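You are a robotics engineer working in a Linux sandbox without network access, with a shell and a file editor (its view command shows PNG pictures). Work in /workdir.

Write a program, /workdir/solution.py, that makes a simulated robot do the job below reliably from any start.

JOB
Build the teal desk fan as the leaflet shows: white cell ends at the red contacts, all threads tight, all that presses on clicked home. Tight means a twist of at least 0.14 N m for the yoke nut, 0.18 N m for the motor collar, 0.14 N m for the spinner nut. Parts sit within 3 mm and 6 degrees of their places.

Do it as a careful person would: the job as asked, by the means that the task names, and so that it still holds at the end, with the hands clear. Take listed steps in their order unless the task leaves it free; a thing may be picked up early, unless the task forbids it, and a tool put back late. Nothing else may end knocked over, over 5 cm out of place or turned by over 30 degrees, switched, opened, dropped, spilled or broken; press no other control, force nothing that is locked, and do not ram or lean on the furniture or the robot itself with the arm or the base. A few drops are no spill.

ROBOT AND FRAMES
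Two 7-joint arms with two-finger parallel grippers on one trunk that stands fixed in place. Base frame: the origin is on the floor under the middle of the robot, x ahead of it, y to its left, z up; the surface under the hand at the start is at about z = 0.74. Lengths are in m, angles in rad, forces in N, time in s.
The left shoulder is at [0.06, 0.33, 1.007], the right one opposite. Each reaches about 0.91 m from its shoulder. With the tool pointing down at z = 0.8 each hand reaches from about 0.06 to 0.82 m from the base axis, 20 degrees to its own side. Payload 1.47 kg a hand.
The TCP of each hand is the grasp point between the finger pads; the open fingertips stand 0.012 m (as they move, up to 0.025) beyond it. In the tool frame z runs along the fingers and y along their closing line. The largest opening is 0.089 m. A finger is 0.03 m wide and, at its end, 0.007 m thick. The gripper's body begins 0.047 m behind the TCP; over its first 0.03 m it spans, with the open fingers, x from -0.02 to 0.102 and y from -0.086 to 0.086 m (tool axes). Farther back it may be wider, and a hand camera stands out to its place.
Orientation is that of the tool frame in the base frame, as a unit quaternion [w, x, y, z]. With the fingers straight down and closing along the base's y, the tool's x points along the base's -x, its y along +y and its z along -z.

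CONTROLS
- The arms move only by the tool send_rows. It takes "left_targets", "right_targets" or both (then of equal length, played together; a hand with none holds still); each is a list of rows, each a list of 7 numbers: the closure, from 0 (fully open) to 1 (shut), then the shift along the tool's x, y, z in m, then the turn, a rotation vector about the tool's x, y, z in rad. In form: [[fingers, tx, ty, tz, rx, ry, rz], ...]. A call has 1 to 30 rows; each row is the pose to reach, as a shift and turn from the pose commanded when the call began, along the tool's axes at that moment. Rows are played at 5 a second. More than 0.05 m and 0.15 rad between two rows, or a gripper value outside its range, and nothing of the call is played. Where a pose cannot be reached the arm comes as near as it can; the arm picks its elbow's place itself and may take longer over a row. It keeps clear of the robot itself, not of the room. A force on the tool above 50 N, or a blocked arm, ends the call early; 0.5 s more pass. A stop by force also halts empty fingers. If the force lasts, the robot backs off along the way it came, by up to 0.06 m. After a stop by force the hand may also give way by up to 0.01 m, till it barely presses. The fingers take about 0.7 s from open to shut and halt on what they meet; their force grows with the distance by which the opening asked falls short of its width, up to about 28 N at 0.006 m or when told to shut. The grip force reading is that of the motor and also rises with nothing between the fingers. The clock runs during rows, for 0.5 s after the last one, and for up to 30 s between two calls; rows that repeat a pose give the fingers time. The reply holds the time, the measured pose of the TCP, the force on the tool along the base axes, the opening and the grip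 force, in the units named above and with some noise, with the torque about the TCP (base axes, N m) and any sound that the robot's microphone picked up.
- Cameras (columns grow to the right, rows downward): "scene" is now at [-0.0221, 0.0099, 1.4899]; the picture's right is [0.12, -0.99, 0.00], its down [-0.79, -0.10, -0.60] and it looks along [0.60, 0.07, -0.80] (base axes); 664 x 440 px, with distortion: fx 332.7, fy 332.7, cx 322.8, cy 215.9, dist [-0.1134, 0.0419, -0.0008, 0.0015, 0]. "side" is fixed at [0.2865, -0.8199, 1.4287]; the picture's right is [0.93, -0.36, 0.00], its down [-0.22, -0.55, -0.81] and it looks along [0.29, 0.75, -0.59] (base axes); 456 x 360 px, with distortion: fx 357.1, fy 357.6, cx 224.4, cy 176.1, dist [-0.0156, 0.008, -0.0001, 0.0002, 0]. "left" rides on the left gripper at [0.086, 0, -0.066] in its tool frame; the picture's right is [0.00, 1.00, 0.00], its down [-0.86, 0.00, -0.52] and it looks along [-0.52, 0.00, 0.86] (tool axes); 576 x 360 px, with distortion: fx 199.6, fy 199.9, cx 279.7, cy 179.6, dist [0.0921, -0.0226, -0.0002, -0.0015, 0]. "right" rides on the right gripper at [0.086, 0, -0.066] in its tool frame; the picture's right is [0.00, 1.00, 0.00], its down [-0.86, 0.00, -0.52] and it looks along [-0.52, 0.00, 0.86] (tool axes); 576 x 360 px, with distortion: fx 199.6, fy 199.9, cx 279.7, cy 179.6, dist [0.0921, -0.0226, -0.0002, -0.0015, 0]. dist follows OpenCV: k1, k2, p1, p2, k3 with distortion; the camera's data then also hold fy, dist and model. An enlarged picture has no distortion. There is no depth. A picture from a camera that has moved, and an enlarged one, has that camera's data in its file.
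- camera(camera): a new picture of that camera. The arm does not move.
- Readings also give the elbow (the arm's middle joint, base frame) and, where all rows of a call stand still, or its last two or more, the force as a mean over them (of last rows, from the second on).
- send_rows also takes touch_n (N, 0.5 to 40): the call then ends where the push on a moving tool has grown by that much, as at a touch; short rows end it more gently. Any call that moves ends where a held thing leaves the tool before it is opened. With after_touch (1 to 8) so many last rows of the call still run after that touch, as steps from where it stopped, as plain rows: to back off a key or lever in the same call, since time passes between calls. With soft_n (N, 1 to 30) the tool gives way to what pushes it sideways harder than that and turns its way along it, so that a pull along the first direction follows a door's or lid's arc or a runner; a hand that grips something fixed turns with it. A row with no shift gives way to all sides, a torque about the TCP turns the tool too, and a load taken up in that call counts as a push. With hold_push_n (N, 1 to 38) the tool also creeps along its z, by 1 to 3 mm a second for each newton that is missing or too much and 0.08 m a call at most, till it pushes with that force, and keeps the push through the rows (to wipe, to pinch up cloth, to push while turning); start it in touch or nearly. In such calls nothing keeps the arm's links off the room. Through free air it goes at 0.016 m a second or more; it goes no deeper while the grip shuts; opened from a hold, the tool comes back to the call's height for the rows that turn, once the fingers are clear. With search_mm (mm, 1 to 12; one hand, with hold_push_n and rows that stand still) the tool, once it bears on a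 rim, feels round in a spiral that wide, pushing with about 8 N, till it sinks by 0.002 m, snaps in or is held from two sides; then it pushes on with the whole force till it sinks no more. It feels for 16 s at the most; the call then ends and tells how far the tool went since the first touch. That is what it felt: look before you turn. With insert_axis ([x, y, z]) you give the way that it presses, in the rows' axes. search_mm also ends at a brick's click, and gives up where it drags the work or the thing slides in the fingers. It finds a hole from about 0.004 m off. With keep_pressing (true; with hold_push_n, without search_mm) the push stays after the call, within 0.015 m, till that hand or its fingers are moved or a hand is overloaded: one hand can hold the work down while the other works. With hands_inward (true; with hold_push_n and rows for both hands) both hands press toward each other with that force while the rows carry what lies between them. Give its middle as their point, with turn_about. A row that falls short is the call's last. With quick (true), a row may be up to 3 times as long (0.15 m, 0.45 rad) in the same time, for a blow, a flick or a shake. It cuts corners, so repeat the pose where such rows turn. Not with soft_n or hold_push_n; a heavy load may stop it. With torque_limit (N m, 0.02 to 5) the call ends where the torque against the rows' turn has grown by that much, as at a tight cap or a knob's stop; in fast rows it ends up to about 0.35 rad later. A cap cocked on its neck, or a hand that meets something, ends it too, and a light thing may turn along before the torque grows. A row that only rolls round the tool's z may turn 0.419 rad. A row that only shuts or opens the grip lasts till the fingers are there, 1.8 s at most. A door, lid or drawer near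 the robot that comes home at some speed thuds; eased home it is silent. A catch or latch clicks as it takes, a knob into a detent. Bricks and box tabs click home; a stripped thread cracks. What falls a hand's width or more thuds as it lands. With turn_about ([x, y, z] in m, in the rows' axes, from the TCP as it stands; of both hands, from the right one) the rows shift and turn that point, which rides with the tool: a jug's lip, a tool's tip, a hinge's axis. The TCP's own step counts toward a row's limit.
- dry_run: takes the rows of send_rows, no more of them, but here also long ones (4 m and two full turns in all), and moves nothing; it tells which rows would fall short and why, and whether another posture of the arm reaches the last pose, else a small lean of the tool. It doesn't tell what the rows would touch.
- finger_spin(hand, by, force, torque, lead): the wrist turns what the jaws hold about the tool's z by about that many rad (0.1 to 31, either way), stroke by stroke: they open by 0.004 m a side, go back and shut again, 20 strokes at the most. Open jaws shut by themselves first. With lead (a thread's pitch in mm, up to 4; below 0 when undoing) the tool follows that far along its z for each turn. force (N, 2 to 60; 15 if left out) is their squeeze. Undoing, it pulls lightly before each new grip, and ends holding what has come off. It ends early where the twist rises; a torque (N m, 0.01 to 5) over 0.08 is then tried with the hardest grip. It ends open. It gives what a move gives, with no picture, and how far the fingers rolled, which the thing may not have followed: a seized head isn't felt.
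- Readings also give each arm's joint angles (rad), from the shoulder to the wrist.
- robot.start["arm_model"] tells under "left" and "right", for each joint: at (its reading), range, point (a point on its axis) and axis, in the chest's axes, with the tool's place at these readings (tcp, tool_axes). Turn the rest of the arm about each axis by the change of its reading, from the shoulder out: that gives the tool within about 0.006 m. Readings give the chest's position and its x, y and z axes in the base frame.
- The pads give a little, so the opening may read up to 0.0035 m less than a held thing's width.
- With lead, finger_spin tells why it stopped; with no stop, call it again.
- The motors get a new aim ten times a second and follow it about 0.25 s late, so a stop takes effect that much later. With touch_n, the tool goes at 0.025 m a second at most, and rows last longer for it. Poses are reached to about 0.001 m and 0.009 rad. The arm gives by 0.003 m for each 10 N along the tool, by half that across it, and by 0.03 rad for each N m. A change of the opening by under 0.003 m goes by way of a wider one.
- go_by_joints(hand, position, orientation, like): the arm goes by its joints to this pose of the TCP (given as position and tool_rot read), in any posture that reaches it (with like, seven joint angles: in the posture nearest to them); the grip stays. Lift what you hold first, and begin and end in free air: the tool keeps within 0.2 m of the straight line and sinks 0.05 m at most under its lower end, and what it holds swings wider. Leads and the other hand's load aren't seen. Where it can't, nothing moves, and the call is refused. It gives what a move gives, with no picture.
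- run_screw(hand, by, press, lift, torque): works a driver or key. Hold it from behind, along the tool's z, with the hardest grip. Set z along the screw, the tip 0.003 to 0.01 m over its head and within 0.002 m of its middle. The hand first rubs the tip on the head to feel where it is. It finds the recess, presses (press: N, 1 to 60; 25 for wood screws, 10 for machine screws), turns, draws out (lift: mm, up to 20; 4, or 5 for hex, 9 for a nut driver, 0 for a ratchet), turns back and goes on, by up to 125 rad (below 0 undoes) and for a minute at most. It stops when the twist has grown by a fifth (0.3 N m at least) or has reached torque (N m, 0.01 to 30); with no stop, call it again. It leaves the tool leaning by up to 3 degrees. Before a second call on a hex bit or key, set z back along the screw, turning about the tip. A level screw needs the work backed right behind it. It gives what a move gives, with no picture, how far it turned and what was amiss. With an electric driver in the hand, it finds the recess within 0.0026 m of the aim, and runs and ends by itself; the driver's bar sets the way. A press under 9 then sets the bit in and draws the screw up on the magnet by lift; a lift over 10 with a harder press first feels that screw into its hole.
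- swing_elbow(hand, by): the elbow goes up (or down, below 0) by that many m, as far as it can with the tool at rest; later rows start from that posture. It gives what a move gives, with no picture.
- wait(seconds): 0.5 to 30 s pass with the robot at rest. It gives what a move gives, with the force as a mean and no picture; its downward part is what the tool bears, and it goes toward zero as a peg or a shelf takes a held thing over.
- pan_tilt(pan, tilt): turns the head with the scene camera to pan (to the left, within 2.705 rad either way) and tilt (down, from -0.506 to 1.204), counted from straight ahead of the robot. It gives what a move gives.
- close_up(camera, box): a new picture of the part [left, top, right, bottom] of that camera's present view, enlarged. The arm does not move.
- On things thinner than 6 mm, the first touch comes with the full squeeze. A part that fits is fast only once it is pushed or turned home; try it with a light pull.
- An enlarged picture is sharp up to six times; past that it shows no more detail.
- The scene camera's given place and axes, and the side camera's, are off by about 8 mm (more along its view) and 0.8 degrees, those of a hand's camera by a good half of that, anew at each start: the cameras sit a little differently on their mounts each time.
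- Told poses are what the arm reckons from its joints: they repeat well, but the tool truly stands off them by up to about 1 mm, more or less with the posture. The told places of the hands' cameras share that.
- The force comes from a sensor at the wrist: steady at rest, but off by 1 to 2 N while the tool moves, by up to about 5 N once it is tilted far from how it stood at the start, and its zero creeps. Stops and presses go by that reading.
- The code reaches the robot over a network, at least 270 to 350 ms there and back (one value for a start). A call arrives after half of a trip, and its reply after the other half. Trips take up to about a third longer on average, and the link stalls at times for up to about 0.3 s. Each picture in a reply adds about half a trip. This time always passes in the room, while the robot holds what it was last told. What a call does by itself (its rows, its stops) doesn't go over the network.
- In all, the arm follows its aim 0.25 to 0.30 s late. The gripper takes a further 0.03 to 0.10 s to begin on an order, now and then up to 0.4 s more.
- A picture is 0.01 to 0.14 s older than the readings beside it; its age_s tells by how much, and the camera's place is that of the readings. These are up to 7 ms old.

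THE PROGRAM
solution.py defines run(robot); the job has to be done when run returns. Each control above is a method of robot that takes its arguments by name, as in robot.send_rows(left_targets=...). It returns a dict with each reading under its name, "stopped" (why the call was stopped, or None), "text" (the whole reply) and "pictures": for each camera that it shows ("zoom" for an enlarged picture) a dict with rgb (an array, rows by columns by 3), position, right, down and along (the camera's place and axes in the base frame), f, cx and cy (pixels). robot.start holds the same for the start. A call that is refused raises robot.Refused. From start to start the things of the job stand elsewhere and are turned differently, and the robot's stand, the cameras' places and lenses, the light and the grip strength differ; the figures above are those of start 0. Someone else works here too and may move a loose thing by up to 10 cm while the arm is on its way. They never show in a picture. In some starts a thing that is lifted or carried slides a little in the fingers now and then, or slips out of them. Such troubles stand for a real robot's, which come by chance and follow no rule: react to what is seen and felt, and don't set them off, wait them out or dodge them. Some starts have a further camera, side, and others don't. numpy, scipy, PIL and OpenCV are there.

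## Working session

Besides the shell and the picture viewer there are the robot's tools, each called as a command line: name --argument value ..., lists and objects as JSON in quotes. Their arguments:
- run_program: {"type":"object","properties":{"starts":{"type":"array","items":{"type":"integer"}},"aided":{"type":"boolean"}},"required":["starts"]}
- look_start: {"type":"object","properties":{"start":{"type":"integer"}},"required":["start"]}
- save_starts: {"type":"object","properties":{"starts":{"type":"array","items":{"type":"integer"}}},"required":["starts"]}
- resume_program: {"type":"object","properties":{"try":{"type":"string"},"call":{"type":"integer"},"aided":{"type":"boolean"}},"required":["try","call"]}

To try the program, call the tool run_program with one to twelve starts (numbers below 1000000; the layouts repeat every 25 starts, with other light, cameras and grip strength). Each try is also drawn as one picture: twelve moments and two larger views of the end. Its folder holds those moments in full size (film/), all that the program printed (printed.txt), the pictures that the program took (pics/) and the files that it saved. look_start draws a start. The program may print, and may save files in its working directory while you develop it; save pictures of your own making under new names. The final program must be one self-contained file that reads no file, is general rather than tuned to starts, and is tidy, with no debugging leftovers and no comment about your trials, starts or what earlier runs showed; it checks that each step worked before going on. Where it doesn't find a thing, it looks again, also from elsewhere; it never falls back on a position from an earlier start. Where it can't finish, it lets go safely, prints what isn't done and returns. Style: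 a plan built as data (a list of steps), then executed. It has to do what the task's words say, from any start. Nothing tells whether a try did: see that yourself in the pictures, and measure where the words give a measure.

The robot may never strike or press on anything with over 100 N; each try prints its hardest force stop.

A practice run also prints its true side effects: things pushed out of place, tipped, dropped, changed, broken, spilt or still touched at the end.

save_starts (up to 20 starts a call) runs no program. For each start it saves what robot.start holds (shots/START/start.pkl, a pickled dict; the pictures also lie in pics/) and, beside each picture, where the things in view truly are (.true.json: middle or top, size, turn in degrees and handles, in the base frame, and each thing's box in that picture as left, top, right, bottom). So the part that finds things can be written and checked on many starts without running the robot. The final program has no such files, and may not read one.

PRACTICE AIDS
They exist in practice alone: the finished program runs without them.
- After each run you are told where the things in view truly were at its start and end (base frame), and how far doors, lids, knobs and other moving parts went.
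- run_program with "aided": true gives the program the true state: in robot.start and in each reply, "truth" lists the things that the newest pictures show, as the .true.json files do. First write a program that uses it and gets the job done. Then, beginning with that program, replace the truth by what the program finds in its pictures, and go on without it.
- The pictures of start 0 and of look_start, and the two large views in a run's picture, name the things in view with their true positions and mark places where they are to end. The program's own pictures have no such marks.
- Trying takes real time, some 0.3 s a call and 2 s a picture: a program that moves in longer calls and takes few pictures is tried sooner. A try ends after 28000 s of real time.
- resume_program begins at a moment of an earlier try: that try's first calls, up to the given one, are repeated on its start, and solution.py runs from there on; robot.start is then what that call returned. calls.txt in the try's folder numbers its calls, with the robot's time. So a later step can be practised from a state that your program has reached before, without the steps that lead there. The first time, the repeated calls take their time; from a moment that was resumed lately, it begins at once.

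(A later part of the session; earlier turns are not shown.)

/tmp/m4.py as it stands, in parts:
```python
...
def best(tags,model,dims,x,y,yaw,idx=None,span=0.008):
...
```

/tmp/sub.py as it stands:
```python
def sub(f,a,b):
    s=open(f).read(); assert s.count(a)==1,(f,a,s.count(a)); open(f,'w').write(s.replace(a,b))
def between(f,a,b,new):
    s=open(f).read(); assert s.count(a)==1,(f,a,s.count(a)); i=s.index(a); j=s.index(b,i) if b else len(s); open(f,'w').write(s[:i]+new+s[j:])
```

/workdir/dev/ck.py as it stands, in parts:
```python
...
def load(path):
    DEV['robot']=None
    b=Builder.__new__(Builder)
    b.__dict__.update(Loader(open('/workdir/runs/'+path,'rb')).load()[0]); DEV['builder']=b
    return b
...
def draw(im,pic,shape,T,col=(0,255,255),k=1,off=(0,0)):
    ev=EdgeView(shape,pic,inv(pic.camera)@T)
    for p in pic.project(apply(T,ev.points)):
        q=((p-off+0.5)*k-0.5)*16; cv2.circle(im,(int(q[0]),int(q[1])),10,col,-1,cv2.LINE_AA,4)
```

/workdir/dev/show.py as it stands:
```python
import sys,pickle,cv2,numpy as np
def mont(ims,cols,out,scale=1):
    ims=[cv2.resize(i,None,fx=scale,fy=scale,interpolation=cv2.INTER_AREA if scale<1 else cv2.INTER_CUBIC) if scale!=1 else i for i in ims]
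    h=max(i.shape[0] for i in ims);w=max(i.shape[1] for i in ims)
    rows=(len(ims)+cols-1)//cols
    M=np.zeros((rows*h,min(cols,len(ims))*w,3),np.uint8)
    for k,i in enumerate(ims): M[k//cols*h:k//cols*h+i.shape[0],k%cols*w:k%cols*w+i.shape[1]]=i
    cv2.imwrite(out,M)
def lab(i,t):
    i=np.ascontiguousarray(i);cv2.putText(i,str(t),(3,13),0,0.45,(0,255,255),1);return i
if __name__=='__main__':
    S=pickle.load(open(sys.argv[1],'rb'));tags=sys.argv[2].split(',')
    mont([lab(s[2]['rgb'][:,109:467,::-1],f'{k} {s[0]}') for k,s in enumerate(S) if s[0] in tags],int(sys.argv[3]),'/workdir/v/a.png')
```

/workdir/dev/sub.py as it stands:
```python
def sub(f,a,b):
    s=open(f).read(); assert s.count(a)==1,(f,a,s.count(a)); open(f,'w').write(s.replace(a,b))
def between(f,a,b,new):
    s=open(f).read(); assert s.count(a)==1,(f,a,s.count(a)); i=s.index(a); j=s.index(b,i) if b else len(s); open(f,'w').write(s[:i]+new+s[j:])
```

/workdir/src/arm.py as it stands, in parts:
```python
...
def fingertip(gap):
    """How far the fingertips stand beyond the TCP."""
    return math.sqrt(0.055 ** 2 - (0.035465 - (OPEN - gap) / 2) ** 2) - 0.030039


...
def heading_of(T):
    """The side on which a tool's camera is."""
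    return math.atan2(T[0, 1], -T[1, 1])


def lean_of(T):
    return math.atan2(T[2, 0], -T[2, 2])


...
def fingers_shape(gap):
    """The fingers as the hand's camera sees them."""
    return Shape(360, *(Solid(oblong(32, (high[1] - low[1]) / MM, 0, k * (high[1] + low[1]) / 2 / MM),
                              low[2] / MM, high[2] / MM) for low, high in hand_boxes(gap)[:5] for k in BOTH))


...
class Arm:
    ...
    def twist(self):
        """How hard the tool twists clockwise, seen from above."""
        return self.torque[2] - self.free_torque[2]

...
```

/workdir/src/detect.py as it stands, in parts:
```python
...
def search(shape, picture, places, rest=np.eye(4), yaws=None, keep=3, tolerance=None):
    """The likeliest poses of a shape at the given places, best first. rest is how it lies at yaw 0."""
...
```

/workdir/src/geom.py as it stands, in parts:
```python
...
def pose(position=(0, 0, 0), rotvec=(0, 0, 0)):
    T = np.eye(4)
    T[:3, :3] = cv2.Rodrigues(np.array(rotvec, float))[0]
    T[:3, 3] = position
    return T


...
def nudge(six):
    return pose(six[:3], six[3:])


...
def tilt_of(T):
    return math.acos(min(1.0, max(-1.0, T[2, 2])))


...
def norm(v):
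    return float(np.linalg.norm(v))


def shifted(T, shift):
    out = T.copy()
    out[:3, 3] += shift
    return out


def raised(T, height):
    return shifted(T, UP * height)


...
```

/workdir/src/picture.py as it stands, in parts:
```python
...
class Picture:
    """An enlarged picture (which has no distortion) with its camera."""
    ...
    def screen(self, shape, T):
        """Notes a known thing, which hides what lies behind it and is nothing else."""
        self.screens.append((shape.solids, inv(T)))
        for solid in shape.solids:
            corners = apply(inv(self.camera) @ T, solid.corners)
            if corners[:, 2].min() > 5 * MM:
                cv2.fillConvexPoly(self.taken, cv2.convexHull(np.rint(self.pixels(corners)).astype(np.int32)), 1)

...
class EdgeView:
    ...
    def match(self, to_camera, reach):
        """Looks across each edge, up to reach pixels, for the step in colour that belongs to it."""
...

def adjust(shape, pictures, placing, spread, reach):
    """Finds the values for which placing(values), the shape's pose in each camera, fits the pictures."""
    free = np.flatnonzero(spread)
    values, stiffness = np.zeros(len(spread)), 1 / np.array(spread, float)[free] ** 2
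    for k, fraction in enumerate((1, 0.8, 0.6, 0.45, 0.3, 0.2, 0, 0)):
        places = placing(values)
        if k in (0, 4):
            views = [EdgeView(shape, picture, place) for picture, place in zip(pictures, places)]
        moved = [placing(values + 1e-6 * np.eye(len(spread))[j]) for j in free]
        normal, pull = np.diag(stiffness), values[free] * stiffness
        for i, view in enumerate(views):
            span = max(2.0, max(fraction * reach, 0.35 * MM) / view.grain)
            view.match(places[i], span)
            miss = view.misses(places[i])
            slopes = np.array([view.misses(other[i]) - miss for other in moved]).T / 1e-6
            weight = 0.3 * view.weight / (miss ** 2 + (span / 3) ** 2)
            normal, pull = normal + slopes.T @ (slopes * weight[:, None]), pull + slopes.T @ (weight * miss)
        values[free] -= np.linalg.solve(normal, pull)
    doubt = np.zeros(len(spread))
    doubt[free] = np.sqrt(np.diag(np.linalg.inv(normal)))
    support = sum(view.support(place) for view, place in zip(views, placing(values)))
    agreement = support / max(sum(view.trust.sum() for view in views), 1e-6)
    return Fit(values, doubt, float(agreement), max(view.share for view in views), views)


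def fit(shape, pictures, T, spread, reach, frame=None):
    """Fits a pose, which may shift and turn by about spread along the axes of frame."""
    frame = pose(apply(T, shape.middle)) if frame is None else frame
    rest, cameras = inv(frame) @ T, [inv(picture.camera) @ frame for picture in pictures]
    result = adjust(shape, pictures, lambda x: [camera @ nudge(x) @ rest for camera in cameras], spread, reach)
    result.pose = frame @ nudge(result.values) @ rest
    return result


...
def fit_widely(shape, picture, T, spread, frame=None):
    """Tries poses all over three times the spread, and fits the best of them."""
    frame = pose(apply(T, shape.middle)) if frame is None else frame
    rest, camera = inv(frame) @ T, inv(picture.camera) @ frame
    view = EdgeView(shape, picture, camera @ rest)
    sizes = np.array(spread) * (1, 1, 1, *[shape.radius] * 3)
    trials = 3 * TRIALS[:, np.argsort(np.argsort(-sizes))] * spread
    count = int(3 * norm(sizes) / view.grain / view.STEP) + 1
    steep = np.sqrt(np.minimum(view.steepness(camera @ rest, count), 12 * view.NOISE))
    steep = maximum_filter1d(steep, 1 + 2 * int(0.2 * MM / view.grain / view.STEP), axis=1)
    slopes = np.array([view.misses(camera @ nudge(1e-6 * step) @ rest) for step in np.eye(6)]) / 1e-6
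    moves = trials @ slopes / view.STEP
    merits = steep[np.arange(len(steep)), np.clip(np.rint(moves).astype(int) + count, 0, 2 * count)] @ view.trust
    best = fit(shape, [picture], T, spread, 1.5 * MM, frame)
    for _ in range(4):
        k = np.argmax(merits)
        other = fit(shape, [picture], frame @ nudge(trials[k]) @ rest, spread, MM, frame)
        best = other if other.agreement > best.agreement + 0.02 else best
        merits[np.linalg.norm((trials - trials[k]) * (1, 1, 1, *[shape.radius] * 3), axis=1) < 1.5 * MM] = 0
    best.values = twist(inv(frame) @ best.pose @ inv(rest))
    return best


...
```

View /workdir/v/a.png

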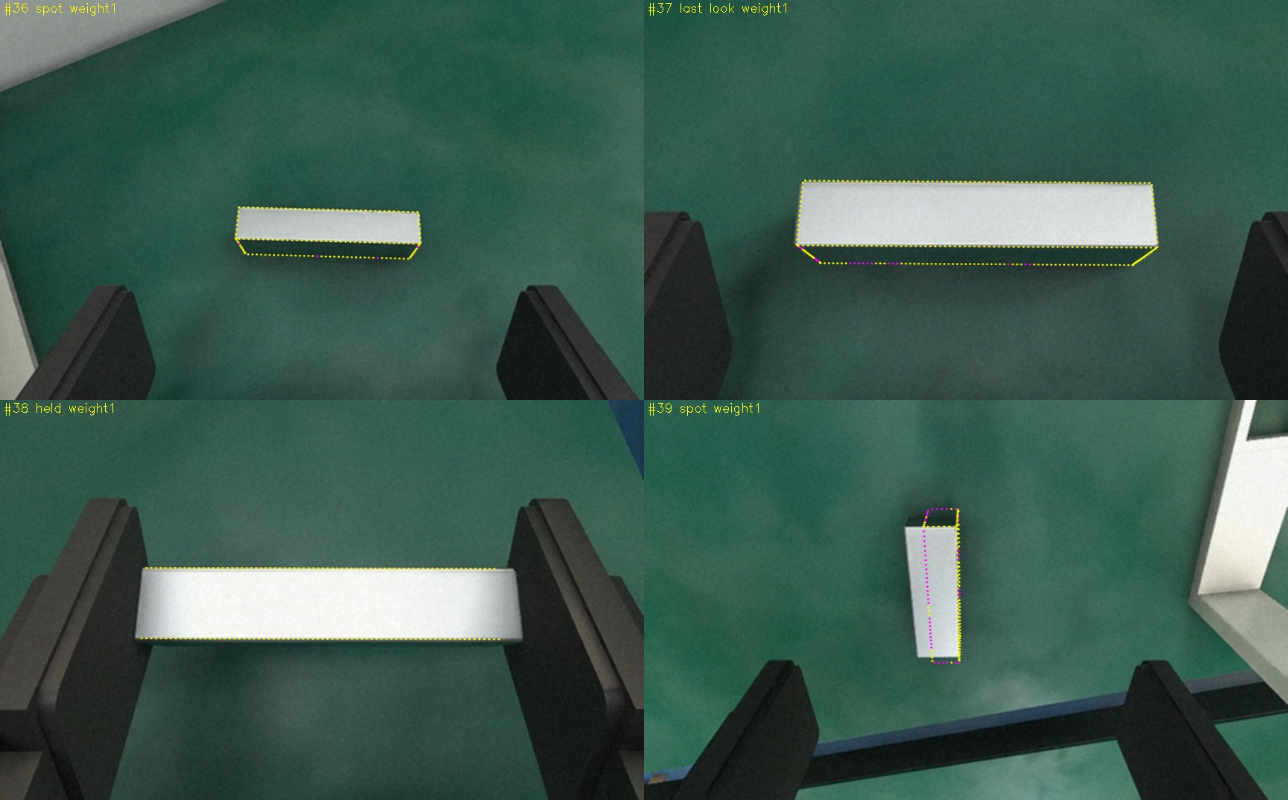

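```bash
cd /workdir/src; PYTHONPATH=../dev python - <<'E'
from sub import sub
sub('picture.py','''def adjust(shape, pictures, placing, spread, reach):''','''def adjust(shape, pictures, placing, spread, reach, start=0.0):''')
sub('picture.py','''    values, stiffness = np.zeros(len(spread)), 1''','''    values, stiffness = np.zeros(len(spread)) + start, 1''')
sub('picture.py','''def fit(shape, pictures, T, spread, reach, frame=None):''','''def fit(shape, pictures, T, spread, reach, frame=None, start=0.0):''')
sub('picture.py','''for camera in cameras], spread, reach)''','''for camera in cameras], spread, reach, start)''')
sub('picture.py','''fit(shape, [picture], frame @ nudge(trials[k]) @ rest, spread, MM, frame)''','''fit(shape, [picture], T, spread, MM, frame, trials[k])''')
sub('picture.py','''    best.values = twist(inv(frame) @ best.pose @ inv(rest))
''','')
E
cat > ../dev/theld.py <<'E'
from ck import *
import glob,re
def helds(runs,name=None):
    for run in runs:
        for line in open(f'/workdir/runs/{run}/log.txt'):
            m=re.match(r'\[.*?\] held (\w+) (\S+) \[(.*?)\] (\w+) (\S+) \[(.*?)\] #(\d+)',line)
            if not m or (name and not m[1].startswith(name)): continue
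            d=pickle.load(open(f'/workdir/runs/{run}/fits/{int(m[7]):03d}.pkl','rb'))
            tool,gap=min(d['arms'],key=lambda a:norm(a[0][:3,3]-d['pose'][:3,3]))
            tw=np.array((m[6] if m[4]=='SLID' else m[3]).split(),float)/1000
            pads=tool@pose((0,0,fingertip(gap)-5*MM))
            T=inv(pads@nudge(tw)@inv(pads))@d['pose']
            yield run,m,d,tool,gap,pads,T
def pic(d,tool,gap):
    t=d['told']
    p=Picture(dict(rgb=d['rgb'],position=t[:3,3],right=t[:3,0],down=t[:3,1],along=t[:3,2],f=d['f'],cx=d['centre'][0],cy=d['centre'][1]),inv(t)@d['camera'],d['cast'])
    p.screen(fingers_shape(round(gap,3)),tool); return p
if __name__=='__main__':
    runs=[os.path.basename(p) for p in sorted(glob.glob('/workdir/runs/01[4-7]_start*')) if os.path.exists(p+'/log.txt')]
    for run,m,d,tool,gap,pads,T in helds(runs,sys.argv[1]):
        shape=globals()[d['shape']]; spin=bool(shape.period)
        out=f"{run} #{m[7]} gap{gap*1000:.0f} lean{math.degrees(lean_of(tool)):.0f} {m[4]}"
        for extra in (0.002,):
            p=pic(d,tool,gap+extra)
            firm=fit(shape,[p],T,(2*MM,0.3*MM,0.3*MM,0.001,0.003,0.004*spin),2*MM,pads)
            slid=firm
            for sink in (0,4*MM):
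                o=fit_widely(shape,p,shifted(T,pads[:3,2]*sink),(2*MM,0.3*MM,1.5*MM,0.002,0.08,0.01*spin),pads)
                slid=max(slid,o,key=lambda r:r.agreement)
            out+=f" | {firm.agreement:.2f} {firm.values[[0,2,4]]*1000} {slid.agreement:.2f} {twist(inv(pads)@slid.pose@inv(T)@pads)[[0,2,4]]*1000} d{slid.doubt[[0,2,4]]*1000} {'SLID' if slid.agreement>firm.agreement+0.1 else ''}"
        print(out)
E
cd ../dev; python theld.py weight
```

```text
014_start2 #31 gap64 lean15 free | 0.82 [-0.68 -0.07 -5.12] 0.91 [-1.1   0.04 53.68] d[0.11 0.09 4.29] 
014_start2 #34 gap64 lean-0 SLID | 0.94 [-1.02  0.35  5.7 ] 0.96 [-1.02  0.39 15.01] d[0.09 0.09 3.32] 
014_start2 #36 gap64 lean-1 free | 0.78 [ 0.52 -0.77 -3.2 ] 0.96 [ 2.15 -2.35 -0.76] d[0.09 0.09 3.17] SLID
014_start2 #38 gap64 lean-1 SLID | 0.55 [ 0.35  0.13 -2.21] 0.94 [ 1.8  -2.25 15.75] d[0.09 0.09 3.51] SLID
014_start2 #41 gap64 lean0 SLID | 0.93 [-0.89  0.18  5.79] 0.96 [-0.85  0.18 16.34] d[0.09 0.09 3.33] 
014_start2 #43 gap64 lean-1 free | 0.77 [ 0.59 -0.84 -3.64] 0.95 [ 2.1  -2.27  0.06] d[0.09 0.08 3.13] SLID
014_start2 #45 gap64 lean-1 SLID | 0.54 [ 0.37  0.13 -1.83] 0.92 [ 1.68 -2.14 19.38] d[0.1  0.09 3.52] SLID
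014_start2 #48 gap64 lean-0 SLID | 0.94 [-1.59  0.07  5.53] 0.96 [-1.54  0.05 16.28] d[0.09 0.09 3.31] 
014_start2 #50 gap64 lean-1 free | 0.80 [ 0.59 -0.85 -3.72] 0.97 [ 2.   -2.18 -1.06] d[0.09 0.08 3.11] SLID
014_start2 #52 gap64 lean-1 SLID | 0.55 [ 0.32  0.18 -2.26] 0.93 [ 1.73 -2.19 20.04] d[0.1  0.09 3.44] SLID
014_start2 #55 gap64 lean0 SLID | 0.94 [-1.31  0.26  5.07] 0.96 [-1.31  0.29 13.47] d[0.09 0.09 3.4 ] 
014_start2 #57 gap64 lean-1 free | 0.77 [ 0.56 -0.81 -3.25] 0.95 [ 2.04 -2.24 -1.03] d[0.09 0.08 3.15] SLID
014_start2 #59 gap64 lean-1 SLID | 0.58 [ 0.4   0.08 -2.37] 0.94 [ 1.78 -2.22 18.9 ] d[0.09 0.09 3.4 ] SLID
014_start2 #62 gap64 lean-0 SLID | 0.93 [-1.47  0.01  5.41] 0.95 [-1.43  0.01 14.9 ] d[0.09 0.09 3.38] 
014_start2 #64 gap64 lean-1 free | 0.78 [ 0.56 -0.77 -3.56] 0.96 [ 2.1  -2.24 -1.55] d[0.09 0.08 3.14] SLID
014_start5 #27 gap64 lean0 SLID | 0.94 [-0.41 -0.02  6.04] 0.97 [-0.35 -0.04 16.28] d[0.1  0.09 3.19] 
014_start5 #29 gap64 lean-1 free | 0.78 [ 0.77 -0.95 -4.48] 0.95 [ 2.12 -2.16 -2.81] d[0.09 0.08 3.14] SLID
014_start5 #31 gap64 lean-1 free | 0.74 [ 0.36 -0.68 -3.62] 0.92 [  2.84  -2.44 -59.98] d[0.1  0.09 3.58] SLID
014_start5 #34 gap64 lean-0 free | 0.95 [-0.45 -0.16  4.51] 0.97 [-0.36 -0.21 12.95] d[0.1  0.09 3.24] 
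014_start5 #39 gap64 lean0 free | 0.94 [-0.45 -0.17  3.79] 0.95 [-0.38 -0.19 13.44] d[0.1  0.09 3.38] 
014_start6 #23 gap64 lean-0 SLID | 0.36 [ 1.42 -0.02  2.62] 0.91 [-0.57  2.75  7.65] d[0.1  0.09 3.77] SLID
014_start6 #25 gap64 lean-1 free | 0.78 [ 0.52 -0.82 -2.5 ] 0.95 [ 1.79 -2.1   2.41] d[0.09 0.09 3.31] SLID
014_start6 #33 gap64 lean0 free | 0.85 [-1.27  0.07 -4.27] 0.95 [-1.97  0.43 48.13] d[0.11 0.1  3.32] 
014_start6 #40 gap12 lean0 free | 0.61 [-0.43 -0.03 -2.22] 0.77 [ -2.91   2.   -39.15] d[0.43 0.41 6.24] SLID
014_start6 #44 gap64 lean-0 SLID | 0.78 [1.22 1.13 3.39] 0.95 [-0.37  2.77  7.08] d[0.1  0.1  3.51] SLID
014_start7 #17 gap12 lean-0 free | 0.66 [-0.97 -0.13 -2.96] 0.74 [ -4.95   3.18 -46.83] d[0.5  0.45 6.04] 
014_start7 #24 gap64 lean-0 free | 0.82 [-1.24  0.28 -6.11] 0.96 [-1.88  0.41 39.18] d[0.1  0.09 3.28] SLID
014_start7 #26 gap64 lean0 free | 0.81 [-0.52  0.22 -5.11] 0.96 [-1.17  0.33 40.08] d[0.1  0.09 3.31] SLID
014_start7 #28 gap64 lean0 free | 0.86 [-0.14 -0.17 -5.54] 0.89 [  0.03  -0.41 -23.9 ] d[0.13 0.12 3.71] 
014_start7 #31 gap64 lean0 free | 0.85 [-0.98 -0.12 -6.12] 0.96 [-1.91  0.29 41.39] d[0.11 0.09 3.3 ] SLID
014_start7 #36 gap64 lean28 SLID | 0.87 [-0.21 -0.31  1.23] 0.87 [-0.21 -0.31  1.23] d[0.1  0.08 2.34] 
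014_start7 #39 gap64 lean-0 free | 0.88 [-0.18 -0.03  1.26] 0.89 [-0.15 -0.04  4.57] d[0.1  0.09 3.84] 
016_start2 #31 gap64 lean15 free | 0.83 [-0.79 -0.37 -5.25] 0.89 [ -0.64  -0.68 -33.  ] d[0.17 0.13 4.7 ] 
016_start2 #34 gap64 lean-0 free | 0.95 [-1.11 -0.3   3.57] 0.96 [-1.04 -0.33 10.37] d[0.09 0.09 3.35] 
016_start2 #39 gap64 lean53 SLID | 0.73 [-2.57  1.   -3.22] 0.94 [  -4.36    2.79 -118.59] d[ 0.25  0.19 19.22] SLID
016_start2 #42 gap12 lean0 free | 0.72 [ 0.16 -0.18 -2.25] 0.82 [ -1.82   1.25 -36.06] d[0.41 0.39 5.78] SLID
016_start2 #45 gap64 lean0 free | 0.89 [-0.57 -0.39  1.8 ] 0.90 [-0.43 -0.5   6.43] d[0.1  0.09 3.94] 
016_start4 #21 gap64 lean-0 free | 0.93 [-0.33 -0.48  2.1 ] 0.94 [-0.17 -0.62  6.08] d[0.1  0.09 3.44] 
016_start4 #23 gap64 lean-0 SLID | 0.72 [ 0.12  0.06 -3.9 ] 0.82 [ -0.3    0.35 -56.49] d[0.1  0.1  4.74] 
016_start4 #27 gap64 lean0 free | 0.93 [-0.19 -0.44  2.22] 0.94 [ 0.01 -0.61  6.81] d[0.1  0.09 3.43] 
016_start4 #29 gap64 lean0 SLID | 0.73 [ 0.37  0.02 -6.44] 0.85 [ -0.16   0.22 -56.63] d[0.11 0.1  4.52] SLID
016_start4 #33 gap64 lean0 free | 0.93 [-0.44 -0.4   3.11] 0.94 [-0.21 -0.6   8.33] d[0.1  0.09 3.31] 
016_start4 #35 gap64 lean0 SLID | 0.73 [ 0.4   0.01 -6.96] 0.85 [  0.04   0.14 -54.14] d[0.12 0.11 4.43] SLID
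016_start4 #43 gap64 lean-0 free | 0.93 [ 0.13 -0.52  2.88] 0.94 [ 0.37 -0.72  9.06] d[0.1  0.09 3.36] 
016_start4 #45 gap64 lean-0 SLID | 0.76 [ 0.52 -0.05 -4.86] 0.88 [-0.09 -0.04 49.23] d[0.1  0.1  3.74] SLID
016_start4 #49 gap64 lean-0 free | 0.92 [-0.25 -0.49  2.27] 0.94 [-0.01 -0.71  7.2 ] d[0.1  0.1  3.39] 
016_start4 #51 gap64 lean-1 SLID | 0.71 [ 0.31  0.02 -6.23] 0.84 [ -0.09   0.19 -60.11] d[0.11 0.1  4.61] SLID
016_start4 #58 gap64 lean0 free | 0.91 [0.05 0.76 3.5 ] 0.94 [-0.25  1.07  7.32] d[0.1  0.1  3.48] 
016_start4 #60 gap64 lean0 SLID | 0.76 [ 0.11  0.1  -7.47] 0.85 [ -0.77   0.79 -56.14] d[0.11 0.1  4.6 ] 
016_start5 #23 gap64 lean0 free | 0.92 [ 0.23 -0.15  2.04] 0.93 [ 0.22 -0.13  5.54] d[0.1  0.09 3.28] 
016_start5 #25 gap64 lean-0 free | 0.87 [-0.07  0.07 -1.93] 0.92 [  0.51  -0.33 -57.75] d[0.1  0.09 3.74] 
016_start5 #29 gap64 lean0 free | 0.91 [ 0.34 -0.29  3.36] 0.93 [ 0.41 -0.33  9.38] d[0.1  0.09 3.3 ] 
016_start5 #31 gap64 lean0 SLID | 0.81 [ 0.12 -0.06 -1.16] 0.91 [  0.55  -0.39 -49.28] d[0.1  0.09 3.85] 
016_start5 #35 gap64 lean0 free | 0.93 [ 0.28 -0.34  2.92] 0.93 [ 0.35 -0.38  8.57] d[0.1  0.09 3.24] 
016_start5 #37 gap64 lean0 SLID | 0.81 [ 0.01  0.01 -1.61] 0.94 [  0.56  -0.38 -53.15] d[0.1  0.08 3.68] SLID
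016_start5 #41 gap64 lean0 free | 0.91 [ 0.52 -0.19  3.46] 0.93 [ 0.58 -0.2  10.31] d[0.1  0.09 3.34] 
016_start5 #43 gap64 lean0 free | 0.84 [-0.2   0.17 -0.  ] 0.87 [  0.39  -0.29 -48.74] d[0.1  0.09 4.04] 
016_start5 #47 gap64 lean0 free | 0.91 [ 0.49 -0.12  3.19] 0.92 [ 0.51 -0.1   9.35] d[0.1  0.09 3.31] 
016_start5 #49 gap64 lean0 free | 0.83 [-0.09  0.07  0.52] 0.86 [  0.38  -0.29 -51.65] d[0.1  0.09 4.12] 
016_start5 #53 gap64 lean0 free | 0.94 [ 0.38 -0.38  3.23] 0.94 [ 0.46 -0.42  8.81] d[0.1  0.09 3.22] 
016_start5 #55 gap64 lean-0 SLID | 0.83 [ 0.1  -0.04 -0.16] 0.94 [  0.56  -0.41 -48.53] d[0.1  0.08 3.68] SLID
016_start5 #59 gap64 lean-0 free | 0.92 [ 0.18 -0.22  3.11] 0.93 [ 0.26 -0.26  8.77] d[0.1  0.09 3.3 ] 
016_start5 #61 gap64 lean0 free | 0.84 [-0.04  0.07 -0.38] 0.90 [  0.45  -0.29 -51.75] d[0.1  0.09 3.87] 
016_start5 #65 gap64 lean0 free | 0.91 [ 0.47 -0.1   3.18] 0.92 [ 0.48 -0.09  8.61] d[0.1  0.09 3.28] 
016_start5 #67 gap64 lean-0 free | 0.86 [-0.14  0.07  0.68] 0.91 [  0.41  -0.35 -53.76] d[0.1  0.09 3.9 ] 
016_start7 #17 gap12 lean0 free | 0.67 [-1.2 -0.2 -2. ] 0.76 [ -0.61   3.16 106.34] d[ 0.37  0.42 10.67] 
017_start2 #30 gap64 lean15 free | 0.86 [-0.41 -0.16 -5.37] 0.88 [  0.22  -0.77 -19.22] d[0.14 0.12 3.68] 
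017_start2 #33 gap64 lean0 free | 0.95 [-0.81 -0.03  4.99] 0.96 [-0.75 -0.05 12.  ] d[0.09 0.09 3.3 ] 
017_start2 #38 gap64 lean53 SLID | 0.72 [-2.35  1.03 -3.94] 0.95 [  -4.39    2.77 -120.4 ] d[ 0.23  0.19 20.17] SLID
017_start4 #20 gap64 lean-0 free | 0.94 [ 0.03 -0.45  3.25] 0.95 [ 0.15 -0.54  7.83] d[0.1  0.09 3.25] 
017_start4 #27 gap64 lean0 free | 0.90 [-0.3  -0.41  1.11] 0.91 [-0.21 -0.49  3.09] d[0.1  0.1  3.73] 
017_start5 #26 gap64 lean0 free | 0.96 [ 0.22 -0.36  4.32] 0.97 [ 0.3  -0.42 11.34] d[0.1  0.09 3.16] 
017_start5 #31 gap64 lean0 free | 0.96 [ 0.1  -0.23  2.29] 0.96 [ 0.12 -0.25  5.7 ] d[0.1  0.09 3.29] 
017_start7 #19 gap12 lean15 SLID | 0.64 [-1.62  0.06  0.23] 0.71 [ -4.22   2.03 -62.71] d[ 0.47  0.49 10.22] 
017_start7 #26 gap64 lean0 free | 0.82 [-0.55 -0.1  -5.7 ] 0.96 [-1.17  0.06 39.92] d[0.1  0.09 3.23] SLID
017_start7 #31 gap64 lean26 free | 0.88 [ 0.18 -0.29  2.12] 0.89 [ 0.27 -0.36 10.17] d[0.1  0.08 4.16] 
017_start7 #34 gap64 lean0 free | 0.87 [ 0.17 -0.56  0.66] 0.88 [ 0.29 -0.66  2.61] d[0.1  0.09 3.79] 
```

```bash
cd /workdir/runs; python - <<'E'
import re
def show(run,a,b,side='right'):
    t=open(f'{run}/replies.txt').read()
    for blk in re.split(r'\n(?=\[\d+\] )',t):
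        n=int(re.match(r'\[(\d+)',blk)[1])
        if a<=n<=b:
            g=lambda k:(re.search(side+'_'+k+r': (.*)',blk) or [0,''])[1]
            print(blk.split('\n')[0][:110],'|',g('position'),g('wrist_force'),g('wrist_torque'),g('finger_gap'),g('grip_force'),[l for l in blk.split('\n') if l.startswith(('heard','stop'))])
show('017_start2',117,128)
E
grep -n -A6 "#39" 016_start2/log.txt | cut -c1-160
```

```text
[117] send_rows {} [(2, [0.1001, 0.0006, 0.0001, 0.0278, -0.0196, 0.0, 0.0148])] | [0.8823, -0.2562, 0.7789] [1.6, -2.2, 0.1] [0.21, 0.17, 0.09] 0.0799 0.0 []
[118] close_up {'camera': 'right', 'box': [182, 167, 373, 250]} [] |      []
[119] send_rows {'touch_n': 7} [(1, [0.1001, 0.0, 0.0, 0.0211, -0.0, 0.0, 0.0])] | [0.8975, -0.2654, 0.7667] [1.5, -2.0, 0.1] [0.2, 0.15, 0.08] 0.0799 0.1 []
[120] send_rows {} [(1, [1.0, 0.0, 0.0, 0.0, 0.0, 0.0, 0.0])] | [0.8974, -0.2653, 0.7663] [1.5, -2.1, 0.2] [0.21, 0.17, 0.09] 0.064 27.7 []
[121] send_rows {} [(1, [1.0, 0.02, 0.0, -0.015, 0.0, 0.0, 0.0])] | [0.8971, -0.2651, 0.7923] [1.4, -1.9, -0.9] [0.2, 0.16, 0.08] 0.064 27.8 []
[122] go_by_joints {'hand': 'right', 'position': [0.5181334351577381, -0.44143893267503054, 0.92], 'orientatio | [0.5179, -0.4417, 0.9205] [1.9, -2.5, -0.3] [0.27, 0.28, 0.2] 0.064 27.6 []
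[123] go_by_joints {'hand': 'right', 'position': [0.5181334351577381, -0.44143893267503054, 0.7912998445288135 | [0.5184, -0.4411, 0.7913] [2.1, -2.4, -0.3] [0.26, 0.3, 0.21] 0.064 27.5 []
[124] close_up {'camera': 'right', 'box': [173, 197, 384, 282]} [] |      []
[125] send_rows {'touch_n': 6} [(2, [1.0, -0.0083, 0.0005, 0.0087, -0.0024, -0.1299, 0.0012])] | [0.5201, -0.4425, 0.7796] [1.4, -2.1, -0.4] [0.25, 0.22, 0.17] 0.064 27.7 []
[126] send_rows {'touch_n': 3} [(3, [1.0, -0.0054, -0.0, 0.0052, -0.0, -0.0, 0.0])] | [0.5198, -0.4425, 0.7723] [1.9, -2.0, -0.6] [0.23, 0.26, 0.15] 0.064 27.9 []
[127] send_rows {} [(2, [0.1676, -0.0, -0.0, -0.0341, -0.0, -0.0, -0.0])] | [0.4963, -0.4363, 0.7958] [1.7, -1.9, 0.4] [0.23, 0.23, 0.14] 0.0744 0.1 []
[128] send_rows {} [(1, [0.0, 0.0, 0.0, 0.0, 0.0, 0.0, 0.0])] | [0.4966, -0.4364, 0.7957] [1.9, -2.3, 0.4] [0.26, 0.24, 0.16] 0.0888 0.1 []
221:[283 500s] held weight1 0.73 [-2.43  0.06  0.88  0.12 -3.3  -2.66] SLID 0.99 [  -3.05    0.      1.55    0.28 -188.83   -5.01] #39
222-[285 503s] set down [-0.33 -0.31 -1.62] [ 2.2 -2.8  1.6] 
223-[292 513s] spot weight1 0.96 #40
224-[294 516s] last look weight1 0.84 0.44 1.00 [-0.08 -0.04  0.    0.    0.    5.6 ] #41
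225-[296 519s] shut weight1 11.80 12.00 [-0.3 -0.3  2.2] None 
226-[299 523s] held weight1 0.69 [ 0.16  0.88 -0.19  0.04 -2.31  2.06] free 0.79 [ -2.43   0.97   1.8    2.71 -43.49   8.57] #42
227-[301 526s] set down [0.3  0.14 0.19] [0.7 0.1 0.8] 
```

```bash
cd /workdir/dev; cat > /tmp/t.py <<'E'
import sys; sys.path.insert(0,'/workdir/dev')
from theld import *
ims=[]
for run,m,d,tool,gap,pads,T in helds(['017_start2'],'weight'):
    if m[7]!='38': continue
    p=pic(d,tool,gap+0.002)
    print(twist(inv(tool)@T)*1000, T[:3,3], tool[:3,3], p.camera[:3,3], tilt_of(T))
    im=cv2.resize(np.clip(p.rgb[...,::-1]*1.0,0,255).astype(np.uint8),None,fx=2,fy=2,interpolation=cv2.INTER_CUBIC)
    g=(255*(im/255.)**0.5).astype(np.uint8)
    a=g.copy(); draw(a,p,WEIGHT,T,k=2)
    cv2.imwrite('/workdir/v/a.png',np.vstack([g,a]))
E
python /tmp/t.py
```

```text
[ -15.67   -0.     22.91 2809.77    6.49 1401.86] [ 0.53 -0.44  0.77] [ 0.52 -0.44  0.79] [ 0.52 -0.44  0.89] 0.004198756569686852
```

View /workdir/v/a.png

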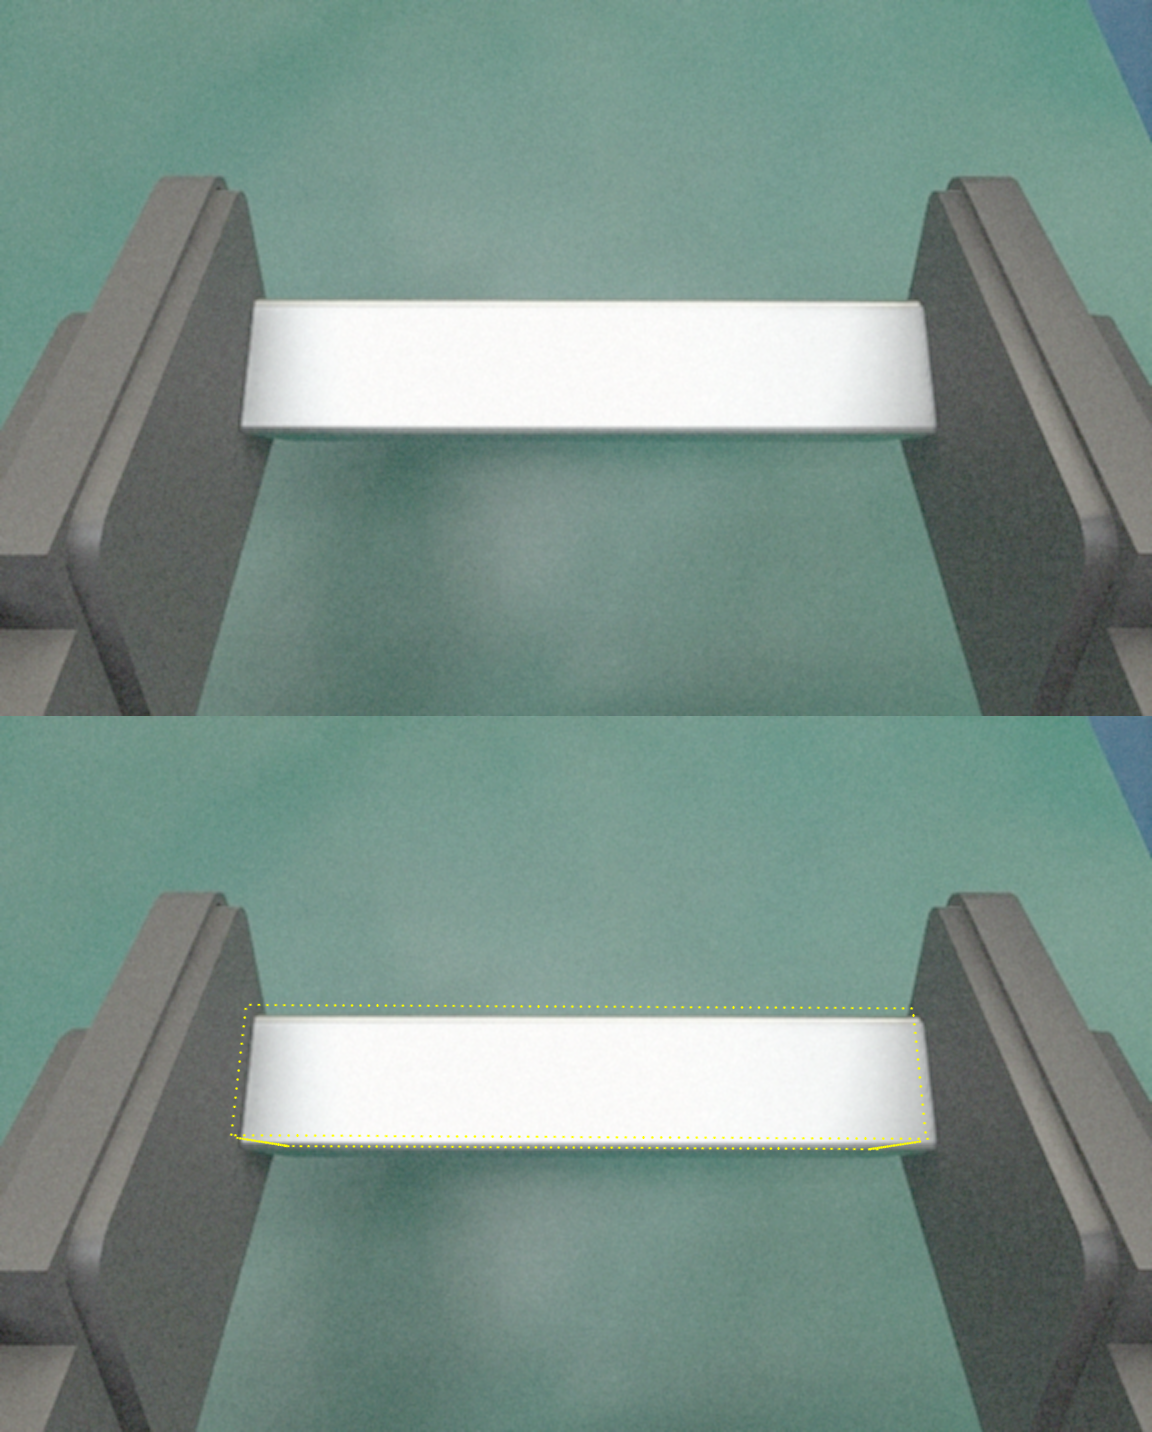

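```bash
cd /workdir/dev; cat > /tmp/t.py <<'E'
import sys; sys.path.insert(0,'/workdir/dev')
from theld import *
runs=['014_start6','014_start7','016_start4','017_start2','017_start4','017_start5','017_start7']
rows=[]
for run in runs:
  lines=open(f'/workdir/runs/{run}/log.txt').read().split('\n')
  first=set()
  fresh=False
  for l in lines:
    if '] shut' in l: fresh=True
    if '] held' in l:
        if fresh: first.add(l.split('#')[-1].strip())
        fresh=False
  for run,m,d,tool,gap,pads,T in helds([run]):
    if m[7] not in first: continue
    shape=globals()[d['shape']]; spin=bool(shape.period)
    p=pic(d,tool,gap+0.002)
    A=fit(shape,[p],T,(2*MM,0.6*MM,0.2*MM,0.001,0.003,0.004*spin),2*MM,pads)
    down=pose(pads[:3,3],(0,0,heading_of(tool)))
    B=fit_widely(shape,p,raised(T,-2*MM),(0.2*MM,0.6*MM,2*MM,0.001,0.003,0.004*spin),down)
    C=fit_widely(shape,p,T,(2*MM,0.6*MM,2*MM,0.002,0.08,0.01*spin),pads)
    rows.append((m[1][:5],f"{m[1]:9s} {run} #{m[7]:3s} g{gap*1000:.0f} l{abs(math.degrees(lean_of(tool))):2.0f} A {A.agreement:.2f} {A.values[:3]*1000} B {B.agreement:.2f} {B.values[[0,2]]*1000-(0,2)} C {C.agreement:.2f} {C.values[[0,2,4]]*1000}"))
pickle.dump(rows,open('/tmp/rows.pkl','wb'))
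for k,r in sorted(rows):
    w=r.split(); a=float(w[w.index('A')+1]); b=float(w[w.index('B')+1]); c=float(w[w.index('C')+1]); x=float(r.split('[')[1].split()[0])
    if b>a+0.02 or c>a+0.08 or abs(x)>1.1 or a<0.6: print(r)
print(len(rows))
E
python /tmp/t.py
```

```text
base      014_start6 #17  g73 l 0 A 0.36 [0.43 0.36 0.29] B 0.70 [-0.07 -5.97] C 0.76 [  0.16   5.45 -35.67]
cap       014_start6 #145 g37 l 0 A 0.59 [0.54 0.6  0.08] B 0.64 [-0.01 -0.83] C 0.66 [ -0.61   1.37 -17.65]
clip1     014_start6 #101 g31 l 0 A 0.82 [-0.28  0.36  0.33] B 0.83 [-0.4  -0.49] C 0.91 [ -0.56   0.55 -28.86]
clip1     014_start7 #108 g13 l15 A 0.64 [-0.02  0.01  0.04] B 0.78 [-0.   -0.05] C 0.66 [  4.53  -4.94 115.54]
clip1     017_start7 #104 g13 l15 A 0.59 [ 0.05  0.14 -0.15] B 0.79 [0.17 0.47] C 0.79 [ 0.48 -0.61 -0.44]
clip2     017_start5 #94  g13 l53 A 0.88 [-1.73  0.57  0.29] B 0.90 [-0.67 -2.41] C 0.89 [ 0.09 -1.13 14.39]
clip2     017_start5 #97  g31 l 0 A 0.91 [-0.37  0.21 -0.48] B 0.94 [0.07 0.91] C 0.96 [  0.1   -0.87 -21.09]
drum      017_start4 #83  g38 l 0 A 0.62 [ 1.33  0.25 -0.59] B 0.79 [1.34 1.14] C 0.81 [ 1.57 -1.08  2.6 ]
grille    017_start4 #135 g42 l 0 A 0.87 [ 1.22  0.46 -0.92] B 0.86 [1.17 0.99] C 0.87 [ 1.25 -1.1  -3.32]
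impeller  014_start6 #124 g26 l 0 A 0.82 [-0.93 -0.01 -0.19] B 0.85 [-0.13  1.16] C 0.85 [-0.32 -0.98  0.25]
impeller  017_start4 #118 g26 l 0 A 0.74 [ 0.72  0.35 -0.21] B 0.71 [ 0.14 -0.34] C 0.84 [ 1.9  -1.62  0.77]
impeller  017_start5 #115 g26 l 0 A 0.67 [-0.33  0.31 -0.19] B 0.73 [0.2  0.86] C 0.77 [ 0.82 -1.58 -1.13]
impeller  017_start7 #122 g26 l 0 A 0.79 [-0.83  0.16 -0.25] B 0.86 [-0.01  1.15] C 0.86 [ 0.06 -1.23  0.87]
knob1     014_start6 #72  g20 l 0 A 0.55 [-1.25 -0.1   0.  ] B 0.54 [-0.05  1.08] C 0.59 [ -1.28   0.12 -23.86]
knob1     014_start7 #69  g20 l 0 A 0.65 [-1.11 -0.13  0.13] B 0.58 [-0.15  0.64] C 0.72 [ -1.97   1.01 -32.24]
knob1     017_start7 #64  g20 l 0 A 0.67 [-1.61  0.34  0.09] B 0.60 [-0.13  1.08] C 0.75 [ -2.8    1.66 -12.81]
knob2     014_start7 #74  g20 l 0 A 0.56 [0.46 0.35 0.02] B 0.68 [-0.17 -1.16] C 0.71 [-0.95  1.65 39.21]
knob2     017_start7 #69  g20 l 0 A 0.59 [ 0.06  0.59 -0.02] B 0.75 [-0.16 -0.72] C 0.71 [-0.62  0.91 38.82]
spinner   014_start6 #129 g22 l15 A 0.76 [-1.21  0.18  0.11] B 0.66 [-0.42  0.79] C 0.77 [-1.5   0.41  3.24]
spinner   014_start6 #132 g22 l 0 A 0.68 [-1.38  0.19  0.08] B 0.60 [-0.13  1.13] C 0.69 [-1.73  0.48 11.02]
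weight1   014_start6 #23  g64 l 0 A 0.37 [ 1.47 -0.56 -0.08] B 0.90 [-0.38 -2.56] C 0.91 [-0.55  2.73  7.68]
weight1   014_start6 #33  g64 l 0 A 0.86 [-1.24  0.24  0.04] B 0.83 [-0.04  1.12] C 0.89 [ 3.64 -4.58 97.7 ]
weight1   014_start7 #17  g12 l 0 A 0.67 [-1.02 -0.19 -0.07] B 0.64 [-0.23  0.83] C 0.76 [ -3.84   2.24 -35.5 ]
weight1   014_start7 #24  g64 l 0 A 0.85 [-0.96 -0.34 -0.03] B 0.90 [0.04 0.96] C 0.95 [-1.64  0.19 39.92]
weight1   017_start2 #38  g64 l53 A 0.71 [-1.71  0.54  0.46] B 0.79 [-0.36 -4.51] C 0.98 [ -5.07   3.56 -61.9 ]
weight1   017_start7 #19  g12 l15 A 0.65 [-1.6   0.29  0.03] B 0.60 [-0.39  1.72] C 0.70 [ -2.44   0.34 -30.31]
weight1   017_start7 #26  g64 l 0 A 0.82 [-0.71  0.28  0.06] B 0.88 [-0.15  0.46] C 0.96 [-1.19  0.08 39.73]
weight2   014_start6 #40  g12 l 0 A 0.61 [-0.44  0.64  0.  ] B 0.71 [-0.07  0.53] C 0.77 [ -2.38   1.51 -32.51]
weight2   014_start6 #44  g64 l 0 A 0.71 [ 1.84 -0.38  0.48] B 0.94 [-0.28 -2.64] C 0.95 [-0.39  2.79  6.96]
weight2   016_start4 #58  g64 l 0 A 0.89 [0.26 0.25 0.55] B 0.94 [-0.23 -1.03] C 0.94 [-0.26  1.07  7.31]
weight2   017_start2 #30  g64 l15 A 0.89 [-0.21  0.98 -0.34] B 0.92 [0.17 0.98] C 0.93 [  0.19  -0.76 -20.26]
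yoke      014_start6 #84  g8 l 0 A 0.82 [0.57 0.77 0.32] B 0.85 [ 0.17 -1.78] C 0.86 [ 0.56  1.49 -9.12]
yoke      017_start4 #72  g8 l 0 A 0.81 [1.34 0.69 0.1 ] B 0.82 [ 0.49 -1.94] C 0.87 [  1.44   1.32 -11.39]
yoke      017_start5 #74  g8 l 0 A 0.87 [ 1.64  0.25 -0.43] B 0.82 [0.79 0.  ] C 0.89 [  2.19  -0.88 -11.31]
133
```

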